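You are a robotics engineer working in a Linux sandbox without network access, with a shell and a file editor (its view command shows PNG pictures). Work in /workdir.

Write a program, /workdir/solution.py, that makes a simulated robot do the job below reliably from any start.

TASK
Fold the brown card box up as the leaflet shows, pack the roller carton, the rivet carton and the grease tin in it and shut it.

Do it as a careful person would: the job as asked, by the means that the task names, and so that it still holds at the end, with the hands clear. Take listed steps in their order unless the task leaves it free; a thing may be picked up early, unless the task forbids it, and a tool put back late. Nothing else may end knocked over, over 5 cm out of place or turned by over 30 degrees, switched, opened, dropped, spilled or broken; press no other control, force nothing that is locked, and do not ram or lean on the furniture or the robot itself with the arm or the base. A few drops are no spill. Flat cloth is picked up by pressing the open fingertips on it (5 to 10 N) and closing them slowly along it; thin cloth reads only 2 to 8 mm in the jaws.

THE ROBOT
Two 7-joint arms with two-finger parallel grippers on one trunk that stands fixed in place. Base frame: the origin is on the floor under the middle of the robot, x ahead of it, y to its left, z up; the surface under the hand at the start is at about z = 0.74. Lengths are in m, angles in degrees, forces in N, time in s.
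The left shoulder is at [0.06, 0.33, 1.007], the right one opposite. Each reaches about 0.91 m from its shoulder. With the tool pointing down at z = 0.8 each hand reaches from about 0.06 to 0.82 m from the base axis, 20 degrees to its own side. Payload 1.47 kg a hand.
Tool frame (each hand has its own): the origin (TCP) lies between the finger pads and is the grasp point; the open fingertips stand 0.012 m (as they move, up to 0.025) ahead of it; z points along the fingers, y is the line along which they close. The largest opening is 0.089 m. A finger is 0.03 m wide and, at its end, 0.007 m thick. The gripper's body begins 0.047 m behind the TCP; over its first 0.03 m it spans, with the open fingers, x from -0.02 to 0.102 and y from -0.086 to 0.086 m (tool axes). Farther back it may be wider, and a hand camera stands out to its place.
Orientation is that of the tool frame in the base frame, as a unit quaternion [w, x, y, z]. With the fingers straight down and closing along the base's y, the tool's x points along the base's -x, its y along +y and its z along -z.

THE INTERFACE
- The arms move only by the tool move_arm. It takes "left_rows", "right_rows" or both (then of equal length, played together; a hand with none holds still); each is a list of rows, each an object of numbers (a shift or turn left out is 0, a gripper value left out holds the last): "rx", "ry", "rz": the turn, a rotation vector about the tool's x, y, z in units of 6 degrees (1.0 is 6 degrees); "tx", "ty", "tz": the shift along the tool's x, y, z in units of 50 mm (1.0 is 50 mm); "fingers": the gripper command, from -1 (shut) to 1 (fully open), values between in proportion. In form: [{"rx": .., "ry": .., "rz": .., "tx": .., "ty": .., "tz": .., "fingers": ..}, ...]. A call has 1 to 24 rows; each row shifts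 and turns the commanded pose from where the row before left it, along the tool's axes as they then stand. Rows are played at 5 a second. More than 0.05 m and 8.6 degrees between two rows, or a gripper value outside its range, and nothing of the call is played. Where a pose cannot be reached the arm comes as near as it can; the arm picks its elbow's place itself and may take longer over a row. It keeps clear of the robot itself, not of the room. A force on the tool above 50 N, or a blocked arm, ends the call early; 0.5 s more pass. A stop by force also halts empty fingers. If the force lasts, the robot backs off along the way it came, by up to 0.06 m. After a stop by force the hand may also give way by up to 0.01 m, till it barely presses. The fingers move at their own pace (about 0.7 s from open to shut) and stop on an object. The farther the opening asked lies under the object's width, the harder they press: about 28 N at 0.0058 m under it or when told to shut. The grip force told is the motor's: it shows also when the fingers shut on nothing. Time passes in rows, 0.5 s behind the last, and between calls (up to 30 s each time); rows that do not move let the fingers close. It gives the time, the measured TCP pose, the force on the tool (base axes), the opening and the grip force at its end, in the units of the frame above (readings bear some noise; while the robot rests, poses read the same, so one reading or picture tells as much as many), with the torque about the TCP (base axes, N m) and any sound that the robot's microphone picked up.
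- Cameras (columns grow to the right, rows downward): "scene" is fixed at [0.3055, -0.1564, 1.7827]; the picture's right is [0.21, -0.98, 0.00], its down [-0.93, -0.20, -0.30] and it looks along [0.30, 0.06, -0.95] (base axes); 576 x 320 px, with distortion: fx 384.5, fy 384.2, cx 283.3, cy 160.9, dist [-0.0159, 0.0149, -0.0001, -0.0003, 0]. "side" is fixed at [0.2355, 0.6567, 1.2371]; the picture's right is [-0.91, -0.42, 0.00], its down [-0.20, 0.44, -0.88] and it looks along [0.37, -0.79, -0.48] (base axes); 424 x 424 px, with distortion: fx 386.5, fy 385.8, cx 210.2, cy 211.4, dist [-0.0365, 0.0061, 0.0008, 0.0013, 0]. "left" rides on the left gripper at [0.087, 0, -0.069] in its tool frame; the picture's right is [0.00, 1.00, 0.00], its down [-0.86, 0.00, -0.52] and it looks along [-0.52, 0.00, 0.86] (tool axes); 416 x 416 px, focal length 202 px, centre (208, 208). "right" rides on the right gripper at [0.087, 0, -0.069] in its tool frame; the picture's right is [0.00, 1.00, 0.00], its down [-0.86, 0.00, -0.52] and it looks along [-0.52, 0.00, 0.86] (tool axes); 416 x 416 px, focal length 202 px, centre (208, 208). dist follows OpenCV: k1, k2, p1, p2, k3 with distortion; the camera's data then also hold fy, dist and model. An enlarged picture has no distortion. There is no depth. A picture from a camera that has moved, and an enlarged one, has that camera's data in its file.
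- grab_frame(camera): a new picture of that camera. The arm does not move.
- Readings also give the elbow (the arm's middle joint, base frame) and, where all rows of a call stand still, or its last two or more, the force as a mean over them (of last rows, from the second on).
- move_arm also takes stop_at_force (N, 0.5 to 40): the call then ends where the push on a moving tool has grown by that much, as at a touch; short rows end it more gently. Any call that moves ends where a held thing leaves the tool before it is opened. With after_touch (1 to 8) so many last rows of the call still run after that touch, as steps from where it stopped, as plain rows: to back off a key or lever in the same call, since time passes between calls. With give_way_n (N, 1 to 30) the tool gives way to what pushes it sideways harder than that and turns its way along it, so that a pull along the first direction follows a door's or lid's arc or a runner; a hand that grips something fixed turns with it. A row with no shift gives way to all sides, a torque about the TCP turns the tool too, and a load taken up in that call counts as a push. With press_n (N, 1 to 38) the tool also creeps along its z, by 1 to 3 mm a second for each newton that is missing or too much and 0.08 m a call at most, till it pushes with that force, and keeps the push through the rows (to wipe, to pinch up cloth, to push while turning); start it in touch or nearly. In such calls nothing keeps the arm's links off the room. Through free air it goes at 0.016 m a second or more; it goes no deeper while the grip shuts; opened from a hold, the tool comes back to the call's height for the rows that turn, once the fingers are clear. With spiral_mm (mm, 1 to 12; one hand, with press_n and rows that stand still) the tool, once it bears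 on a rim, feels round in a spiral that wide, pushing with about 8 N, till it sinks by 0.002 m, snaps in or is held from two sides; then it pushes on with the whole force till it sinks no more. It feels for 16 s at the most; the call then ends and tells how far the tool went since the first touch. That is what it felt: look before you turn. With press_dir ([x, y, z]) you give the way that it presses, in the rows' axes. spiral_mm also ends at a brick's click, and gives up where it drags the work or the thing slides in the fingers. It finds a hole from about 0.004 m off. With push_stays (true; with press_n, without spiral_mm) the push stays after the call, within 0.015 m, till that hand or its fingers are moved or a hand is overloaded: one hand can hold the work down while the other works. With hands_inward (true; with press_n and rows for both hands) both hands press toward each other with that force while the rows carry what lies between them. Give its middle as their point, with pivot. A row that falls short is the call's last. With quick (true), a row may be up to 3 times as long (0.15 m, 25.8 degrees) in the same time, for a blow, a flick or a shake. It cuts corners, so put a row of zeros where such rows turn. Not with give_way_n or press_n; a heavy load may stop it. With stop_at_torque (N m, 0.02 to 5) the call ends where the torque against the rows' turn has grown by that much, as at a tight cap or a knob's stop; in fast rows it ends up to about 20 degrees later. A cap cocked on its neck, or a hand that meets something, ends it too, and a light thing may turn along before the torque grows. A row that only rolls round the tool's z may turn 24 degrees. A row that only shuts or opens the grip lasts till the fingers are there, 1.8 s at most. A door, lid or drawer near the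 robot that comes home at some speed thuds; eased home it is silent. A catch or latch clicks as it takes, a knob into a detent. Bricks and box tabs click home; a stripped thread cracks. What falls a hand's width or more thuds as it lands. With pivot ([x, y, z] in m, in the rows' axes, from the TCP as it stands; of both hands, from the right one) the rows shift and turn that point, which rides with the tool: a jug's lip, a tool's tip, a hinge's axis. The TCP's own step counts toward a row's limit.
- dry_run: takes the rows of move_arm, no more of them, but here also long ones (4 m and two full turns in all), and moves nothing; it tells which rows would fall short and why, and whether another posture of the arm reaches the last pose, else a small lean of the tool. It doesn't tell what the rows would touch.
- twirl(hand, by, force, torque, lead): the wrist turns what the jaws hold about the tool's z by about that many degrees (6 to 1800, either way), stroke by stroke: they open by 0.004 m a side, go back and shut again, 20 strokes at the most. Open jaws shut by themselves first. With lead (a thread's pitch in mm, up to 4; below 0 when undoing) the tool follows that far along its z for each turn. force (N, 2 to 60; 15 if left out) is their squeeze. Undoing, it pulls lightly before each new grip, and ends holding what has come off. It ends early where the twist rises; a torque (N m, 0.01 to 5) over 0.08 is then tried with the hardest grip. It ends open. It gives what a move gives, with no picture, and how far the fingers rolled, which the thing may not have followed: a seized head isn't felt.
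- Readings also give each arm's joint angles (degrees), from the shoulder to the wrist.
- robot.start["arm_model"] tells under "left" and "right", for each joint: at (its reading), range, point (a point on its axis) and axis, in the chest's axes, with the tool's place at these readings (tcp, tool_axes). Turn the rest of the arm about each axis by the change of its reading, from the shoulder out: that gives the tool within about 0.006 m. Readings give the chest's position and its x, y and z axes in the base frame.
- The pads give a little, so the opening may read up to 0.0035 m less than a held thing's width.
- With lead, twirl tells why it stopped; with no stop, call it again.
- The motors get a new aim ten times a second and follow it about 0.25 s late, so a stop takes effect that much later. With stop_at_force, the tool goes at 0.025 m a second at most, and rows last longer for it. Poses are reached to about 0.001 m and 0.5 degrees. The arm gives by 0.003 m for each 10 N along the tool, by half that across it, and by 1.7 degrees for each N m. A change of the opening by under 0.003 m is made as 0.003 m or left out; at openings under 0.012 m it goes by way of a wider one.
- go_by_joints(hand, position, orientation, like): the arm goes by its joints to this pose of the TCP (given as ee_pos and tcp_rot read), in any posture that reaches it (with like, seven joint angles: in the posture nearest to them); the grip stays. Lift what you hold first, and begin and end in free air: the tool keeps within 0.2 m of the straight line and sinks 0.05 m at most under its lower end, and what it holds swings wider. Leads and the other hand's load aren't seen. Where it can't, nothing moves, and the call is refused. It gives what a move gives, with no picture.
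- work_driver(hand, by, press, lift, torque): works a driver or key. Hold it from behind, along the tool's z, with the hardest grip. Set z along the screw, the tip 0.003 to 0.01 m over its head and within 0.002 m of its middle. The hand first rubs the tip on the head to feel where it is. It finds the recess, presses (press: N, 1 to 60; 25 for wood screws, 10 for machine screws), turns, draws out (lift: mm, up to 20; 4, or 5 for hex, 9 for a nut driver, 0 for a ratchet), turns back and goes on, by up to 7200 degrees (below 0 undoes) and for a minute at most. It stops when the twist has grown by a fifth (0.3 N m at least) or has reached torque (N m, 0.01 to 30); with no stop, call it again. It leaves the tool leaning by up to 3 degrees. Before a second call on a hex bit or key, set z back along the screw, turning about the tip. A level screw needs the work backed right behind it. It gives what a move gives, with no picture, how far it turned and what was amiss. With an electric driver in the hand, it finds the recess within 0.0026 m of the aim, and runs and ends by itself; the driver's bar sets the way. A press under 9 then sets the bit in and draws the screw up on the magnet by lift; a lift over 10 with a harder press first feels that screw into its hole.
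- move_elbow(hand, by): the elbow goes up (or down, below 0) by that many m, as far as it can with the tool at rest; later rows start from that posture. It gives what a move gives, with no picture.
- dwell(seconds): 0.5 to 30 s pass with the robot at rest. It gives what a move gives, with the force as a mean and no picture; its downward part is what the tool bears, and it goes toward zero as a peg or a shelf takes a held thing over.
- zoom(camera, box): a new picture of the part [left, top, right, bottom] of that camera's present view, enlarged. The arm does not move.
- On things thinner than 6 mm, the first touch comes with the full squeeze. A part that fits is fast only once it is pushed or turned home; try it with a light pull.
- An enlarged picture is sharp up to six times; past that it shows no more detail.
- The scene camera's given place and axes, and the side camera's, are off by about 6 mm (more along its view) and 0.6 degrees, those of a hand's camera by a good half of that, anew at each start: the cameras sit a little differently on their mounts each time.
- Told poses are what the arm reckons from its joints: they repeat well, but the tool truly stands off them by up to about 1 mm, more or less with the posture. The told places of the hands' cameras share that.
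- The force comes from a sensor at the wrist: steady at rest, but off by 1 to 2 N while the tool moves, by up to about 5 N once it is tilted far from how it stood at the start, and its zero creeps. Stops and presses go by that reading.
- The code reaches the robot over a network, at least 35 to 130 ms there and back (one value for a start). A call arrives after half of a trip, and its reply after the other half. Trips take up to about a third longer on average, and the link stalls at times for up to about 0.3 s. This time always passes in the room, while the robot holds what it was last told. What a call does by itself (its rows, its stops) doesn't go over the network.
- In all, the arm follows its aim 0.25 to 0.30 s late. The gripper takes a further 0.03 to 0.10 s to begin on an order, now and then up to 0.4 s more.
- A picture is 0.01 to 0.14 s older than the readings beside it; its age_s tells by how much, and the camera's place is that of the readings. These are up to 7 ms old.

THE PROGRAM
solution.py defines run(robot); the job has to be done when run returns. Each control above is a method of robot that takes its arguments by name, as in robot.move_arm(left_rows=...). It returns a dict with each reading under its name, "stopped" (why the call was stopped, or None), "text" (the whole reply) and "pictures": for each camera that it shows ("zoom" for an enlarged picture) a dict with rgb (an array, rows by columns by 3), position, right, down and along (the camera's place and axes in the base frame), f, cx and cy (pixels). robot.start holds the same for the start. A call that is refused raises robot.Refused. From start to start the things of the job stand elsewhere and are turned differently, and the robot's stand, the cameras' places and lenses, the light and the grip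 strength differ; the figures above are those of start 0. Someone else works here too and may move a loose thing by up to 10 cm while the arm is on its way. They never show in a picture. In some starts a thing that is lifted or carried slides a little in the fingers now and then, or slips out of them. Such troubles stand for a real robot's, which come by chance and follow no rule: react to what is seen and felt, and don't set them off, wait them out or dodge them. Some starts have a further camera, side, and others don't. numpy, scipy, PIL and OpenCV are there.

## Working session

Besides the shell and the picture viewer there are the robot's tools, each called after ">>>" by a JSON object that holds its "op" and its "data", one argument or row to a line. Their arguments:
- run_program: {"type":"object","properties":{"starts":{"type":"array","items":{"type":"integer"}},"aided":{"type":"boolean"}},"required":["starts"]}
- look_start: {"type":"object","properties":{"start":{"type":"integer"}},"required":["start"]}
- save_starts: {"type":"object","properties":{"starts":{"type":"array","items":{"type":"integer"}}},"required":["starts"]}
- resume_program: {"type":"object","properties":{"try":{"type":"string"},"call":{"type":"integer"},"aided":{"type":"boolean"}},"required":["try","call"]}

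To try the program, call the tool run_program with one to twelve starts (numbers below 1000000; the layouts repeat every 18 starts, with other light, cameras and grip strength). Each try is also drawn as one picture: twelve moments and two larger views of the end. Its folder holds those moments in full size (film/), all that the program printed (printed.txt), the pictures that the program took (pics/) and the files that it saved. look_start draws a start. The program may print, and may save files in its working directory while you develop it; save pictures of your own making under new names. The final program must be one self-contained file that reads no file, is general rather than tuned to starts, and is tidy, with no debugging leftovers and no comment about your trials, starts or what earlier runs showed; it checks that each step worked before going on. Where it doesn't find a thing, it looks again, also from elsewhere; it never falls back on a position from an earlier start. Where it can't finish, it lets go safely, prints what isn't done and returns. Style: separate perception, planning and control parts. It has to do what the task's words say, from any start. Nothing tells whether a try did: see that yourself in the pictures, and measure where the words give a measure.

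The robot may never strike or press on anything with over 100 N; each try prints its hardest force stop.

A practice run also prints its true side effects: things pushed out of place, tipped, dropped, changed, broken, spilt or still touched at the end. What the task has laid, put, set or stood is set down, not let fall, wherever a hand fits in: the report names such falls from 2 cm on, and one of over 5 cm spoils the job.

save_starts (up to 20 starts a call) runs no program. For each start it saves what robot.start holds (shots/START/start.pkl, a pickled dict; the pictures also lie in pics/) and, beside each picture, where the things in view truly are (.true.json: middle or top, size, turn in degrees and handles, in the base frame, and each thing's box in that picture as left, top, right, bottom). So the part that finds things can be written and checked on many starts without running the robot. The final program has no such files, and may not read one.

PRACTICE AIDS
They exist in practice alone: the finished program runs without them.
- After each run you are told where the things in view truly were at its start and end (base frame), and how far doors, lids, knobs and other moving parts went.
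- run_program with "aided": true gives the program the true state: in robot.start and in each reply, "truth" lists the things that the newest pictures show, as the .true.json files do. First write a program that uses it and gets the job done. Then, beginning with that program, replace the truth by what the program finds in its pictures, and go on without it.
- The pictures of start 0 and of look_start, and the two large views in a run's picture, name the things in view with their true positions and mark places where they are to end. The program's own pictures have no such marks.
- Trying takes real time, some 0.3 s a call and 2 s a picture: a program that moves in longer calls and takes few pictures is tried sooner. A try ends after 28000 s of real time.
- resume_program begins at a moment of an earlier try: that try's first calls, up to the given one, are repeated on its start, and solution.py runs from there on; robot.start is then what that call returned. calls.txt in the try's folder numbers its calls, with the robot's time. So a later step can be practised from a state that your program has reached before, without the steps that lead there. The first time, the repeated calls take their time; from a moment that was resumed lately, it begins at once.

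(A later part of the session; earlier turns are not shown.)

```bash
cd /workdir; cat src/3_plan* src/4_cont*
```

```text
# ---------------------------------------------------------------------------------------------------------------------
# Planning: poses of the hands
# ---------------------------------------------------------------------------------------------------------------------

HANDS = ('left', 'right')
SIGN = {'left': 1, 'right': -1}
OTHER = {'left': 'right', 'right': 'left'}
SHOULDERS = {hand: vec(60, 330 * SIGN[hand], 267) for hand in HANDS}
NEAREST, FARTHEST = 270, 685
WRIST = 270
OPEN = 88.9
FINGERTIPS = np.array([(a * x, b * y, z) for x, y, z in ((12.5, 6, 0), (15.5, 6, -4), (8, 12.5, -10))
                       for a in (1, -1) for b in (1, -1)])


def heading(direction):
    return np.degrees(np.arctan2(direction[1], direction[0]))


def leant(R, way, lean):
    return Rot.from_rotvec(np.cross(Z, way) * np.radians(lean)) * R


def tool(camera, way=X, lean=0):
    """Fingers down, the camera on the side given, the wrist leaning the way given."""
    return leant(Rot.from_matrix(np.array([camera, np.cross(camera, Z), -Z]).T), way, lean)


def aslant(hand, lean):
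    """Camera and wrist toward the hand's own side, which leaves room for the other hand."""
    return tool(SIGN[hand] * Y, SIGN[hand] * Y, lean)


def eased(hand, frame, tip, R):
    """The orientation, leant toward the shoulder where the arm would else be overstretched."""
    back = frame.local(SHOULDERS[hand]) - (tip - WRIST * R.apply(Z))
    excess = max(0, np.linalg.norm(back) - FARTHEST)
    return leant(R, unit(back * [1, 1, 0]), min(30, np.degrees(excess / WRIST)))


def tip_ahead(width):
    """How far the fingertips stand ahead of the TCP."""
    return np.sqrt(55 ** 2 - (35.465 - (OPEN - width) / 2) ** 2) - 29.9


def lowest(R):
    return R.apply(FINGERTIPS)[:, 2].min()


def pose_in(frame, tip, R, width=0.0, across=0.0):
    """The pose that puts the fingertips (or the point so far across from their middle) at a place in the frame."""
    return frame.world(np.asarray(tip, float) - R.apply([0, across, tip_ahead(width)])), yawed(frame.yaw) * R, width


def spoke(out, angle):
    """The direction of a panel that lay along out and is folded up by the angle."""
    return out * cosd(angle) + Z * sind(angle)


def behind(root, out, angle, length, R, depth, clear=0, fingers=FINGERTIPS):
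    """Where the fingertips go to bear on the outer face of a raised panel, reaching so deep past its edge."""
    shape, along, outside = R.apply(fingers), np.cross(out, Z), spoke(out, angle - 90)
    edge = root + Panel.HALF * outside + length * spoke(out, angle)
    up = unit(np.cross(along, np.cross(R.apply(-Z), along)))
    if up @ outside < 0:
        flank = unit(out - up * (out @ up))
        tip = edge - up * (depth + (shape @ up).min()) - flank * (shape @ flank).min()
    else:
        tip = edge - depth * spoke(out, angle) - shape[np.argmin(shape @ outside)]
        tip -= along * ((tip - root) @ along)
    tip += out * clear
    tip[2] = max(tip[2], 2 - shape[:, 2].min())
    return tip


def lid_pose(box, angle, clear=0):
    """The right finger behind the lid, as that swings up with the back wall (to 90) and then down on the box (180)."""
    R = aslant('right', np.interp(angle, [25, 80], [25, 12]))
    root, length = (vec(0, -91.7, 1.5), 225.8) if angle < 90 else (vec(0, -91.7, 54.4), 172.9)
    return pose_in(box, behind(root, -Y, angle, length, R, np.interp(angle, [110, 150], [25, 60]), clear), R)


# ---------------------------------------------------------------------------------------------------------------------
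# Planning: where the box has to lie, and how things are carried
# ---------------------------------------------------------------------------------------------------------------------

def on_table(*points):
    return np.array([(x, y, 0) for x, y in points], float)


def block(xs, ys, zs=(-99, 99)):
    return np.array([(min(values), max(values)) for values in (xs, ys, zs)], float).T


def clearance(points, blocks):
    """How far the points stay off the blocks."""
    low, high = np.moveaxis(np.asarray(blocks), 1, 0)
    return np.maximum(low - points[..., None, :], points[..., None, :] - high).max(-1).min((-1, -2))


def reach_slack(table, hand, wrists):
    """By how much the wrists stay within the arm's reach and short of the shelves at the table's right end."""
    distance = np.linalg.norm((wrists - SHOULDERS[hand])[..., :2], axis=-1)
    return np.min([distance - NEAREST, FARTHEST - distance, wrists[..., 1] - table.right + 30], 0).min(-1)


def table_slack(table, points):
    x, y = points[..., 0], points[..., 1]
    return np.min([x - table.front, table.back(y) - x, y - table.right, table.left - y], 0).min(-1)


class Needs:
    """What a step asks of the box's place. All points are given in the box's frame.

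    left, right: where the wrists go; room: what has to be free of items; spots: what has to be over the free table;
    edge: a point of the card's near edge, which has to lie well on the table or well over its edge.
    """

    def __init__(self, left, right, room, spots=(), edge=None):
        self.wrists = {'left': on_table(*left), 'right': on_table(*right)}
        self.room, self.edge = [room], edge
        self.spots = on_table((-50, 90), (-50, -250), *spots)

    def slack(self, table, frame):
        slacks = [reach_slack(table, hand, frame.world(self.wrists[hand])) for hand in HANDS]
        slacks.append(table_slack(table, frame.world(self.spots)))
        if self.edge:
            inside = frame.world(on_table(self.edge))[..., 0, 0] - table.front
            slacks.append(np.maximum(inside - 20, -10 - inside))
        return np.min(slacks, 0)


def footprint(box):
    return [block(*box.corners(name).T[:2]) for name in PANELS]


def leeway(box, goal, needs, rim):
    """How far an item's rim stays off the box on its way to the goal, and off the room that is needed there."""
    blocks = footprint(box)
    margin = np.minimum(4, clearance(box.local(rim), blocks) - 5)
    return np.min([clearance(goal.local(rim), needs.room)] +
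                  [clearance(box.towards(goal, share).local(rim), blocks) - margin for share in (0.25, 0.5, 0.75, 1)], 0)


def plan_place(table, box, items, coming):
    """Where the box should lie for the first of the coming needs, and for as many more as can be.

    Gives that frame (None if the box lies well) and the names of the items that are in the way.
    """
    rims = {name: frame.world(ITEMS[name].rim) for name, frame in items.items() if not packed(box, name, frame)}
    if abs(box.yaw) < 12 and coming[0].slack(table, box) >= 0 and all(
            clearance(box.local(rim), coming[0].room) >= 0 for rim in rims.values()):
        return None, []
    x, y = np.mgrid[table.front + 50:table.front + 220:4, table.right + 330:table.left - 90:6].reshape(2, -1, 1)
    goals = Frame(x, y)
    slacks = np.array([needs.slack(table, goals) for needs in coming])
    leeways = {name: leeway(box, goals, coming[0], rim) for name, rim in rims.items()}
    merit = 40 * np.minimum(slacks[0], 6) + slacks[:3].min(0).clip(0, 20) - 0.1 * box.distance(goals)[:, 0]
    fitting = slacks > 6
    for name, free in leeways.items():
        merit += np.where(free < 4, -120, np.minimum(free, 15))
        fitting &= (free < 4) | np.array([clearance(goals.local(rims[name]), needs.room) > 4 for needs in coming])
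    merit += 25 * np.cumprod(fitting, 0).sum(0)
    best = merit.argmax()
    return Frame(x[best, 0], y[best, 0]), [name for name, free in leeways.items() if free[best] < 4]


def packed(box, name, frame):
    """Whether the item lies within the walls."""
    return bool(np.all(abs(box.local(frame.world(ITEMS[name].rim))) < 86))


def hand_blocks(opening):
    """Blocks round the fingers, knuckles, body and camera, in the tool's axes from the middle of the fingertips."""
    half = opening / 2
    return [block((-16, 16), (-half - 13, half + 13), (-42, 0)), block((-16, 16), (-half - 24, half + 24), (-55, -42)),
            block((-20, 20), (-half - 41, half + 41), (-100, -55)), block((-37, 37), (-51, 51), (-260, -66)),
            block((37, 110), (-30, 30), (-130, -86))]


class Grip:
    """How a hand takes an item: the frame is the item's, turned so that the camera is on its X side."""

    def __init__(self, hand, frame, span, lean):
        self.hand, self.frame, self.span, self.R = hand, frame, span, tool(X, -X, lean)
        self.opening, self.tip = min(span + 18, OPEN), (4 - lowest(self.R)) * Z

    def pose(self, frame, height):
        return pose_in(frame, self.tip + height * Z, self.R, self.span)[:2] + (None,)

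    def slack(self, table, frame, obstacles):
        reach = reach_slack(table, self.hand, frame.world([self.tip - WRIST * self.R.apply(Z)]))
        return min(reach, clearance(self.R.inv().apply(frame.local(obstacles) - self.tip), hand_blocks(self.opening)))


def obstacles_for(name, table, box, items):
    """Points on the box, on the other items and on what stands at the back of the table."""
    rims = [frame.world(ITEMS[other].rim + ITEMS[other].height * Z) for other, frame in items.items() if other != name]
    ys = table.ys[::3]
    backdrop = [np.c_[table.back(ys) + 0.25 * z + deeper, ys, np.full(len(ys), z)]
                for z in range(0, 240, 30) for deeper in range(0, 150, 30)]
    return np.vstack([box.marks(), *rims, *backdrop])


def plan_grip(name, table, box, items, lengthwise=False):
    """The grip with the most room, across the item's width or, if allowed, its length. Gives it and its slack."""
    item, frame, obstacles = ITEMS[name], items[name], obstacles_for(name, table, box, items)
    best = (-np.inf, None, None)
    for turn in range(0, 360, 15 if item.round else 90 if lengthwise else 180):
        turned = Frame(frame.x, frame.y, wrap(frame.yaw + turn))
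        span = item.length if turn % 180 else item.width
        for hand in HANDS:
            for lean in (0, 8, 16, 24) if abs(turned.yaw) < 120 else ():
                grip = Grip(hand, turned, span, lean)
                slack = grip.slack(table, turned, obstacles)
                merit = (min(slack, 15) - 0.15 * lean - 0.02 * abs(turned.yaw) - 0.15 * (span - item.width)
                         + 0.02 * SIGN[hand] * (frame.y - box.y))
                best = max(best, (merit, grip, slack), key=lambda choice: choice[0])
    return best[1:]


def plan_aside(name, grip, table, box, items, goal, needs):
    """A free place for the item, off the box's way to its goal and easy to reach. Gives the grip's frame there."""
    item, obstacles = ITEMS[name], obstacles_for(name, table, box, items)
    x, y = np.mgrid[table.front + 40:table.front + 400:10, table.right + 30:table.left:10].reshape(2, -1, 1)
    rims = Frame(x, y).world(item.rim)
    free = np.minimum(leeway(box, goal, needs, rims), clearance(box.local(rims), footprint(box)))
    merit = np.minimum(table_slack(table, rims), 15) + np.minimum(free, 30) - 0.03 * items[name].distance(Frame(x, y))[:, 0]
    next_grip = Grip(grip.hand, None, item.width, 0)
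    for index in np.argsort(-merit):
        place = Frame(x[index, 0], y[index, 0])
        turned = Frame(place.x, place.y, 0 if grip.span == item.width else 90 * SIGN[grip.hand])
        if (free[index] > 6 and table_slack(table, rims[index]) > 0
                and clearance(place.local(obstacles), [block((-55, 55), (-40, 40))]) > 0
                and min(grip.slack(table, turned, obstacles), next_grip.slack(table, place, obstacles)) > 10):
            return turned
    raise Trouble(f'there is no free place for the {name}')


def plan_berth(name, grip, table, box, items):
    """The item's berth in the box or, if something lies there, the nearest free place. Gives the grip's frame there."""
    item, obstacles = ITEMS[name], obstacles_for(name, table, box, items)
    others = np.vstack([(0, 0, 999)] + [frame.world(ITEMS[other].rim * share) for other, frame in items.items()
                                        if other != name for share in (0.5, 1)])
    room = [block((-item.length / 2, item.length / 2), (-item.width / 2, item.width / 2)),
            block((-16, 16), (-item.width / 2 - 13, item.width / 2 + 13))]
    for shift in sorted(grid(0 * X, 100, 100, 5).reshape(-1, 3), key=np.linalg.norm):
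        frame = Frame(*box.world(item.berth + shift)[:2], box.yaw)
        if (np.all(abs(item.berth + shift + item.rim) < 76) and clearance(frame.local(others), room) > 2
                and (not shift.any() or grip.slack(table, frame, obstacles) > -5)):
            return frame
    raise Trouble(f'there is no room in the box for the {name}')


# ---------------------------------------------------------------------------------------------------------------------
# Control: the arms
# ---------------------------------------------------------------------------------------------------------------------

class Chain:
    """The joints of one arm, to ask for a posture with the elbow up and the wrist unflipped."""

    def __init__(self, start, hand):
        model, self.sign = start['arm_model'][hand], SIGN[hand]
        chest, place = np.array(start['chest axes']).T, np.array(start['chest position'])
        self.at, self.range = np.array(model['at']), np.array(model['range'])
        self.axes, self.points = np.array(model['axis']) @ chest.T, in_mm(np.array(model['point']) @ chest.T + place)
        self.tcp, self.tool = in_mm(chest @ model['tcp'] + place), chest @ np.array(model['tool_axes']).T

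    def forward(self, joints):
        p, R = self.tcp, self.tool
        turns = Rot.from_rotvec(self.axes * np.radians(joints - self.at)[:, None]).as_matrix()
        for turn, point in zip(turns[::-1], self.points[::-1]):
            p, R = point + turn @ (p - point), turn @ R
        return p, Rot.from_matrix(R)

    def posture(self, p, R):
        def miss(joints):
            q, Q = self.forward(joints)
            return np.r_[q - p, np.degrees((Q * R.inv()).as_rotvec()) * 4, joints[2] * 0.03, joints[4] * 0.02]

        azimuth, yaw = heading(p - self.points[0]), heading(R.apply(X))
        low, high = self.range[:, 0] + 6, self.range[:, 1] - 6
        seed = vec(-self.sign * azimuth, 30, 0, 110, 0, 40, wrap(self.sign * (yaw - azimuth)))
        return least_squares(miss, np.clip(seed, low + 1, high - 1), bounds=(low, high), max_nfev=40).x


class Arms:
    """Moves the arms through poses: (place of the TCP, its orientation, the opening or None to keep it)."""

    def __init__(self, robot):
        self.robot, self.reading, self.aim = robot, robot.start, {}
        robot = dev_robot(robot)  #dev
        self.chains = {hand: Chain(robot.start, hand) for hand in HANDS}
        self.zero = {hand: np.zeros(3) for hand in HANDS}
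        self.error = {hand: np.zeros(3) for hand in HANDS}
        for hand in HANDS:
            self.sync(hand)

    def pose(self, hand):
        w, x, y, z = self.reading[hand + '_tcp_rot']
        return in_mm(self.reading[hand + '_ee_pos']) + self.error[hand], Rot.from_quat([x, y, z, w])

    def sync(self, hand):
        """Takes the hand's present pose as its aim: true after a stop, and at rest in free air."""
        self.aim[hand] = self.pose(hand)

    def calibrate(self, hand, error):
        """Notes by how much the hand truly stands off its told place."""
        self.aim[hand] = (self.aim[hand][0] + error - self.error[hand], self.aim[hand][1])
        self.error[hand] = error

    def force(self, hand):
        return np.array(self.reading[hand + '_contact_force']) - self.zero[hand]

    def width(self, hand):
        return self.reading[hand + '_grip_width'] * 1000

    def tip(self, hand):
        p, R = self.pose(hand)
        return p + R.apply(Z) * tip_ahead(self.width(hand))

    def wait(self, seconds):
        self.reading = self.robot.dwell(seconds=seconds)
        dev_note(self)  #dev

    def tare(self, hand):
        """Lets the hand come to rest in free air and takes the force read there as none."""
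        self.wait(0.5)
        self.zero[hand] = np.array(self.reading[hand + '_contact_force'])

    def give(self, hand, force):
        """How far the arm yields to a force on its tool."""
        back = (SHOULDERS[hand] - self.pose(hand)[0]) * [1, 1, 0]
        reach = np.linalg.norm(back) / 1000
        axes = np.array([unit(back), np.cross(Z, unit(back)), Z])
        softness = np.array([[0.42, 0, -0.29], [0, 1.75 * reach, 0], [-0.29, 0, 1.27 * reach]])
        return axes.T @ softness @ axes @ force

    def _rows(self, hand, poses):
        (p0, R0), rows = self.aim[hand], []
        for p, R, width in poses:
            shift, turn = R0.inv().apply(p - p0) / 50, np.degrees((R0.inv() * R).as_rotvec()) / 6
            row = dict(zip(('tx', 'ty', 'tz', 'rx', 'ry', 'rz'), map(float, (*shift, *turn))))
            if width is not None:
                row['fingers'] = float(np.clip(2 * width / OPEN - 1, -1, 1))
            rows.append(row)
            p0, R0 = p, R
        return rows

    def _divide(self, paths, step):
        """Cuts the paths into equally many rows, none longer than the step."""
        at, rows = {hand: self.aim[hand] for hand in paths}, {hand: [] for hand in paths}
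        for poses in zip(*paths.values()):
            legs = {hand: (p - at[hand][0], (at[hand][1].inv() * R).as_rotvec(), width)
                    for hand, (p, R, width) in zip(paths, poses)}
            count = max(max(np.linalg.norm(shift) / step, np.degrees(np.linalg.norm(turn)) / 8)
                        for shift, turn, _ in legs.values())
            count = max(1, int(np.ceil(count - 1e-6)))
            for hand, (shift, turn, width) in legs.items():
                p, R = at[hand]
                rows[hand] += [(p + shift * share, R * Rot.from_rotvec(turn * share), width)
                               for share in np.arange(1, count + 1) / count]
                at[hand] = rows[hand][-1][:2]
        return rows

    def move(self, paths, step=40, carrying=False, **options):
        """Follows a path with each hand named. Tells whether stop_at_force ended it; any other stop is trouble."""
        while all(paths.values()):
            paths = self._divide(paths, step)
            rows = {hand + '_rows': self._rows(hand, path[:24]) for hand, path in paths.items()}
            try:
                self.reading = self.robot.move_arm(**rows, **options)
            except self.robot.Refused as refusal:
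                raise Trouble(f'a move was refused ({refusal})')
            dev_note(self)  #dev
            stopped, text = self.reading['stopped'], self.reading['text']
            for hand, path in paths.items():
                self.aim[hand] = path[:24][-1][:2]
                if stopped or 'press_n' in options or f'{hand} hand out of reach' in text:
                    self.sync(hand)
            row = re.search(r'stopped in row (\d+)', text)
            emptied = bool(stopped) and 'left the tool' in text
            if emptied and carrying:
                raise Trouble('it slipped out of the fingers')
            if stopped and not (emptied and row):
                for hand in HANDS:
                    self.sync(hand)
                if 'stop_at_force' in options:
                    return True
                raise Trouble(f'the arm was stopped ({stopped})')
            paths = {hand: path[int(row[1]) - 1 if stopped else 24:] for hand, path in paths.items()}
        return False

    def shift(self, hand, by, width=None, **options):
        p, R = self.aim[hand]
        return self.move({hand: [(p + by, R, width)]}, **options)

    def grip(self, hand, *widths):
        self.move({hand: [self.aim[hand] + (width,) for width in widths]})

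    def press(self, hand, path, way, force):
        """Follows the path while pushing the given way with the force."""
        self.move({hand: path}, press_n=float(force - self.zero[hand] @ way),
                  press_dir=self.aim[hand][1].inv().apply(way).tolist())

    def travel(self, hand, p, R, width=None):
        """Goes through free air by the joints, which keeps the posture from drifting."""
        if width is not None and abs(width - self.width(hand)) > 3:
            self.grip(hand, width)
        joints, (x, y, z, w) = self.chains[hand].posture(p, R), R.as_quat()
        position = (p - self.error[hand]) / 1000 + TABLE_TOP
        try:
            self.reading = self.robot.go_by_joints(hand=hand, position=position.tolist(), orientation=[w, x, y, z],
                                                   like=joints.tolist())
        except self.robot.Refused as refusal:
            raise Trouble(f'the {hand} hand cannot get there ({refusal})')
        dev_note(self); dev_travel(self, hand, joints)  #dev
        self.sync(hand)
        if self.reading['stopped']:
            raise Trouble(f'the {hand} hand was stopped on its way')
```

```bash
cd /workdir; sed -n 1,330p src/5_sk*
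```

```text
# ---------------------------------------------------------------------------------------------------------------------
# Control: looking, touching and moving things about
# ---------------------------------------------------------------------------------------------------------------------

class Worker:
    """The two hands, and what is known of the table, the box and the items. Points are in the box's frame."""

    def __init__(self, robot):
        self.robot, self.arms = robot, Arms(robot)
        self.mounts = {hand: np.zeros(8) for hand in HANDS}
        self.box, self.table, self.items = Box(550, 0, 0), None, {}

    def look(self, hand):
        reply = self.robot.grab_frame(camera=hand)
        dev_look(self, hand, reply)  #dev
        return View(hand, reply['pictures'][hand], self.mounts[hand])

    def look_from(self, x, ys, z, camera=None, opening=OPEN):
        """A picture with each hand, from places in the world. With no camera side given, they face each other."""
        world, tips = Frame(0, 0), {hand: vec(x, y, z) for hand, y in zip(HANDS, ys)}
        for hand in sorted(HANDS, key=lambda hand: SIGN[hand] * (self.arms.tip(hand) - tips[OTHER[hand]])[1]):
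            R = eased(hand, world, tips[hand], aslant(hand, 0) if camera is None else tool(camera))
            self.arms.travel(hand, *pose_in(world, tips[hand], R, opening))
        self.arms.wait(0.5)
        return [self.look(hand) for hand in HANDS]

    def look_at_box(self, height=220, opening=0):
        return self.look_from(self.box.x, self.box.y + vec(130, -250), height, None, opening)

    def look_around(self, x, ys):
        return self.look_from(x - 30, ys, 260, -X) + self.look_from(x - 10, ys, 240, X)

    def search_table(self):
        """Looks for the items from both ends of the table."""
        views = self.look_around(self.table.front + 170, (self.table.left - 170, self.table.right + 170))
        self.note_items(views, 560)

    def survey(self):
        """Finds the flat blank, the table and the items, and from the blank how the cameras sit on the hands."""
        views = [View(hand, self.robot.start['pictures'][hand], self.mounts[hand]) for hand in HANDS]
        for _ in range(4):
            self.box = search_box(views[-2:], self.box, 300, 45)
            views += self.look_around(self.box.x, self.box.y + vec(150, -250)) + self.look_at_box()
            self.box = fit_box(views, search_box(views[-2:], self.box, 140, 30), {'x': 50, 'y': 50, 'yaw': 20}, True)[0]
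            dev_print('survey', dev_err(self.box), [v.verdict(self.box) for v in views], views[-2].mount, views[-1].mount)  #dev
            if shows(views, self.box) and not any(refutes(view, self.box) for view in views):
                break
            views = views[-2:]
        else:
            raise Trouble('the flat blank is not to be seen')
        for view in views[-2:]:
            self.mounts[view.hand] = view.mount
            self.arms.calibrate(view.hand, vec(*view.mount[6:], 0))
        self.table = Table(views, self.box)
        self.note_items(views[2:], 560)
        dev_print('table', self.table.front, self.table.right, self.table.left, self.table.back(self.box.y))  #dev

    def note_items(self, views, reach):
        """Looks for each item where it was last seen, then within reach of there."""
        for name, item in ITEMS.items():
            last = self.items.get(name)
            found = last and find_item(views, item, self.under(name), 12, known=True)
            found = found or find_item(views, item, (last or self.box).origin, reach if last else 560)
            if found:
                self.items[name] = found

    def update(self, box):
        """Notes the box's new state; what is packed goes with it."""
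        for name, frame in self.items.items():
            if packed(self.box, name, frame):
                x, y, _ = box.world(self.box.local(frame.origin))
                self.items[name] = Frame(x, y, frame.yaw + box.yaw - self.box.yaw)
        self.box = box

    def under(self, name):
        """The point below the item's middle on which it rests."""
        return self.items[name].origin + 3 * Z * packed(self.box, name, self.items[name])

    def watch(self, guesses=(), creases=(), **lookout):
        """Takes both hands away and sees how the box and the items lie."""
        self.withdraw()
        views = self.look_at_box(**lookout)
        self.update(track_box(views, [*guesses, self.box], creases))
        dev_watch(self, views, guesses, creases)  #dev
        if not shows(views, self.box):
            views += self.look_from(self.box.x - 40, self.box.y + vec(170, -210), 280, None, 0)
            self.update(track_box(views[2:], [self.box, *guesses], creases))
            dev_watch(self, views[2:], guesses, creases)  #dev
        self.note_items(views, 130)

    def glance(self, hand):
        """Makes sure that the box has not been moved while the hand was on its way."""
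        view = self.look(hand)
        dev_dump('glance', pic=PICS[hand], hand=hand, mount=self.mounts[hand], box=self.box.values(), z=self.at(hand)[2])  #dev
        if refutes(view, self.box):
            found = fit_box([view], search_box([view], self.box, 140, 30), {'x': 20, 'y': 20, 'yaw': 6})[0]
            dev_print('   glance', view.verdict(self.box), view.verdict(found), dev_err(found))  #dev
            if found.distance(self.box) > 10 and shows([view], found):
                self.update(found)
                raise Trouble('the box has been moved')

    def at(self, hand):
        return self.box.local(self.arms.tip(hand))

    def felt(self, hand):
        return self.arms.force(hand) @ self.box.axes

    def go(self, hand, tips, R, **options):
        return self.arms.move({hand: [pose_in(self.box, tip, R) for tip in tips]}, **options)

    def rise(self, hand, height=110):
        """Goes straight up, after easing off whatever the hand leans on."""
        p, (aim, R) = self.arms.pose(hand)[0], self.arms.aim[hand]
        if np.linalg.norm(aim - p) > 3:
            self.arms.move({hand: [(p + Z, R, None)]}, step=8)
        if self.at(hand)[2] < height - 2:
            self.arms.shift(hand, (height - self.at(hand)[2]) * Z)

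    def withdraw(self):
        for hand in sorted(HANDS, key=lambda hand: self.arms.force(hand)[2]):
            self.rise(hand, 120)
            beyond = self.arms.tip(hand)[0] - self.table.open_to if self.table else 0
            if beyond > 10:
                self.arms.shift(hand, -beyond * X)

    def stand_aside(self, hand, *ys):
        """Keeps an idle hand well away from where the other one is going to be."""
        y = SIGN[hand] * (max(SIGN[hand] * np.array(ys)) + 210)
        if SIGN[hand] * (y - self.arms.tip(hand)[1]) > 10:
            self.arms.shift(hand, (y - self.arms.tip(hand)[1]) * Y)

    def hover(self, hand, x, y, R, height=110):
        self.rise(hand, height)
        self.arms.travel(hand, *pose_in(self.box, (x, y, height), R))
        self.arms.tare(hand)

    def descend(self, hand, pose, above=30):
        """Goes straight down to the pose, the last stretch by feel."""
        p, R, width = pose
        self.arms.move({hand: [(p + above * Z, R, width)]}, step=25)
        if self.arms.move({hand: [pose]}, step=5, stop_at_force=6):
            raise Trouble('something is in the way')

    def touch_down(self, hand, x, y, R, z, beyond=8):
        """Lowers the shut fingers on a face at height z. Tells whether they met it."""
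        self.glance(hand)
        self.descend(hand, pose_in(self.box, (x, y, z + 7 - lowest(R)), R), 22)
        touched = self.go(hand, [(x, y, z - beyond - lowest(R))], R, stop_at_force=2.5, step=2)
        self.glance(hand)
        dev_print('   touch', hand, touched, 'z %.1f' % (self.at(hand)[2] + lowest(R)), 'want', z)  #dev
        return touched

    def bear(self, hand, force):
        """Leans on what the fingers touch till that pushes back with the force."""
        self.arms.shift(hand, -self.arms.give(hand, self.box.axes @ force), step=5)

    def hold(self, hand, x, y, lean, down, against=0 * X, top=3):
        """Pins the card to the table, ready for a push from the side."""
        R = aslant(hand, lean)
        self.hover(hand, x, y, R)
        if not self.touch_down(hand, x, y, R, top):
            raise Trouble('the holding hand felt nothing')
        force = against + down * Z
        self.bear(hand, force)
        missing = 1 - self.felt(hand)[2] / down
        if abs(missing) > 0.12:
            self.bear(hand, force * np.clip(missing, -0.4, 0.4))
        dev_log(self, 'hold', hand)  #dev

    def floor_spot(self):
        """Where a finger can press on the box's floor: on that itself or, once it is filled, on the item nearest."""
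        tops = [self.box.local(frame.origin) + (3 + ITEMS[name].height) * Z
                for name, frame in self.items.items() if packed(self.box, name, frame)]
        spot = vec(0, 75 if self.box.folds['front wall'] < 10 else 20, 3)
        nearest = min(tops, key=lambda top: np.linalg.norm(top - spot), default=spot)
        return nearest if np.linalg.norm((nearest - spot)[:2]) < 60 else spot

    def drag(self, goal):
        """Slides the box toward the goal under a finger of each hand. The card lags, so the fingers go a bit farther."""
        spots = {'left': self.floor_spot(), 'right': vec(0, -278, 3)}
        farthest = max(np.linalg.norm(goal.world(spot) - self.box.world(spot)) for spot in spots.values())
        expected = self.box.towards(goal, min(1, 110 / farthest))
        end = self.box.towards(expected, 1.25)
        turns = {hand: eased(hand, self.box, spots[hand] + 110 * Z, aslant(hand, 10)) for hand in HANDS}
        for hand in HANDS:
            self.hover(hand, *spots[hand][:2], turns[hand])
        for hand in HANDS:
            if not self.touch_down(hand, *spots[hand][:2], turns[hand], spots[hand][2]):
                raise Trouble('the fingers felt no card')
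            spots[hand] = self.at(hand) - self.arms.give(hand, 9 * Z) @ self.box.axes
        self.arms.move({hand: [pose_in(frame, spots[hand], turns[hand]) for frame in (self.box, end)]
                        for hand in HANDS}, step=5)
        dev_log(self, 'dragged', *HANDS)  #dev
        self.arms.move({hand: [(self.arms.pose(hand)[0] + rise * Z, self.arms.aim[hand][1], None) for rise in (3, 115)]
                        for hand in HANDS})
        self.update(self.box.moved_to(expected))

    def take(self, name, grip):
        """Looks at the item from above and grips it."""
        hand, item, last = grip.hand, ITEMS[name], self.items[name]
        self.arms.travel(hand, *grip.pose(self.table.gate(grip.frame), 100)[:2], grip.opening)
        self.arms.move({hand: [grip.pose(grip.frame, 100)]}, step=25)
        self.arms.tare(hand)
        view = self.look(hand)
        seen = find_item([view], item, self.under(name), 130, known=True) or fills_place(view, item, last) and last
        if not seen:
            del self.items[name]
            raise Trouble(f'the {name} is not where it was')
        turn = 0 if item.round else wrap(seen.yaw - last.yaw, 180)
        self.items[name] = seen
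        if seen.distance(grip.frame) > 10 or abs(turn) > 10:
            raise Trouble(f'the {name} has been moved')
        grip.frame, floor = Frame(seen.x, seen.y, grip.frame.yaw + turn), self.under(name)[2]
        self.descend(hand, grip.pose(grip.frame, floor), 28)
        self.arms.grip(hand, grip.span + 6, 0, 0, 0)
        dev_log(self, 'grip', hand)  #dev
        if abs(self.arms.width(hand) - grip.span) > 4:
            self.arms.grip(hand, grip.opening)
            raise Trouble(f'the grip on the {name} missed')
        del self.items[name]

    def bring(self, grip, start, frame, floor):
        """Takes what is held over the box's walls and lowers it till it stands. Tells whether that is on the floor."""
        arms, hand = self.arms, grip.hand
        way = [grip.pose(place, 68) for place in (start, self.table.gate(start), self.table.gate(frame), frame)]
        arms.move({hand: way}, step=15, carrying=True)
        if not arms.move({hand: [grip.pose(frame, floor + 22)]}, step=5, carrying=True, stop_at_force=5):
            arms.move({hand: [grip.pose(frame, floor - 3)]}, step=2, carrying=True, stop_at_force=2.5)
        dev_log(self, 'down', hand)  #dev
        return arms.pose(hand)[0][2] < grip.pose(frame, floor + 13)[0][2]

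    def carry(self, name, grip, target, floor):
        """Carries the item to the target; if something is in the way there, it goes back."""
        hand, start, turn = grip.hand, self.under(name)[2], self.items[name].yaw - grip.frame.yaw
        self.stand_aside(OTHER[hand], grip.frame.y, target.y)
        try:
            self.take(name, grip)
            arrived = self.bring(grip, grip.frame, target, floor)
            if not arrived:
                self.bring(grip, target, grip.frame, start)
            place = target if arrived else grip.frame
            self.items[name] = Frame(place.x, place.y, place.yaw + turn)
            if not arrived:
                raise Trouble(f'something lies where the {name} should go')
        finally:
            self.release(hand, grip.span)

    def release(self, hand, span):
        """Opens the fingers, but only once what they hold rests on something."""
        if abs(self.arms.width(hand) - span) < 5:
            if self.at(hand)[2] > 25:
                self.arms.shift(hand, (4 - self.at(hand)[2]) * Z, step=4, stop_at_force=3)
            self.arms.grip(hand, span + 8)

    def set_aside(self, name, goal, needs):
        known = self.table, self.box, self.items
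        grip, slack = plan_grip(name, *known, lengthwise=True)
        dev_print('aside', name, grip.hand, vec(grip.frame.yaw, grip.span, slack))  #dev
        self.carry(name, grip, plan_aside(name, grip, *known, goal, needs), 0)

    def make_room(self, coming):
        """Moves the box, and any item in its way, till the first of the coming needs is met."""
        for _ in range(8):
            if len(self.items) < len(ITEMS):
                self.search_table()
            goal, in_the_way = plan_place(self.table, self.box, self.items, coming)
            dev_print('place', coming[0].slack(self.table, self.box).round(), goal and vec(goal.x, goal.y), goal and [round(float(n.slack(self.table, goal))) for n in coming], in_the_way)  #dev
            if in_the_way:
                self.set_aside(in_the_way[0], goal, coming[0])
            elif goal and (goal.distance(self.box) > 4 or abs(self.box.yaw) > 2):
                self.drag(goal)
            else:
                return
            self.watch()
        raise Trouble('the box will not slide to where it can be worked on')


# ---------------------------------------------------------------------------------------------------------------------
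# Control: the steps of the job
# ---------------------------------------------------------------------------------------------------------------------

class Step:
    """One step: what it needs, how it is done, and the folds that it should leave."""

    name, needs, result, lookout = '', None, {}, {}

    def done(self, worker):
        raise NotImplementedError

    def do(self, worker):
        raise NotImplementedError


class Bend(Step):
    """One finger lifts a flat panel by friction on its edge and bends it far over, as the crease springs back by 2/5.

    The other hand pins the card beside the crease.
    """

    hand, stages = 'right', (0, 20, 38, 50)

    def __init__(self, panel, hinge, length, push, bend, rest, least):
        self.name, self.panel, self.out = f'fold the {panel}', panel, PANELS[panel].out
        self.hinge, self.length, self.push = vec(*hinge, 0), length, push
        self.edge, self.radius = self.hinge + length * self.out, length
        self.bend, self.result, self.least = bend, {panel: rest}, least

    def turn(self, angle):
        """The finger's orientation while the panel stands at the angle."""
        return aslant('right', np.interp(angle, [60, 110], [10, 22])) if self.out[0] else tool(X)

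    def done(self, worker):
        return worker.box.folds[self.panel] >= self.least

    def do(self, worker):
        angle = worker.box.folds[self.panel]
        if angle < 16:
            self.lift(worker, max(angle, 0))
            angle = 28
        else:
            worker.hover(self.hand, *self.behind(angle - 8, 8)[:2], self.turn(angle - 8))
            self.pin(worker)
        self.sweep(worker, angle - 8, self.bend + 5 * (angle > 0.8 * self.least))

    def pin(self, worker):
        x, y, lean = self.pinned
        worker.hold(OTHER[self.hand], x, y, lean, 28, -8 * self.out)
```

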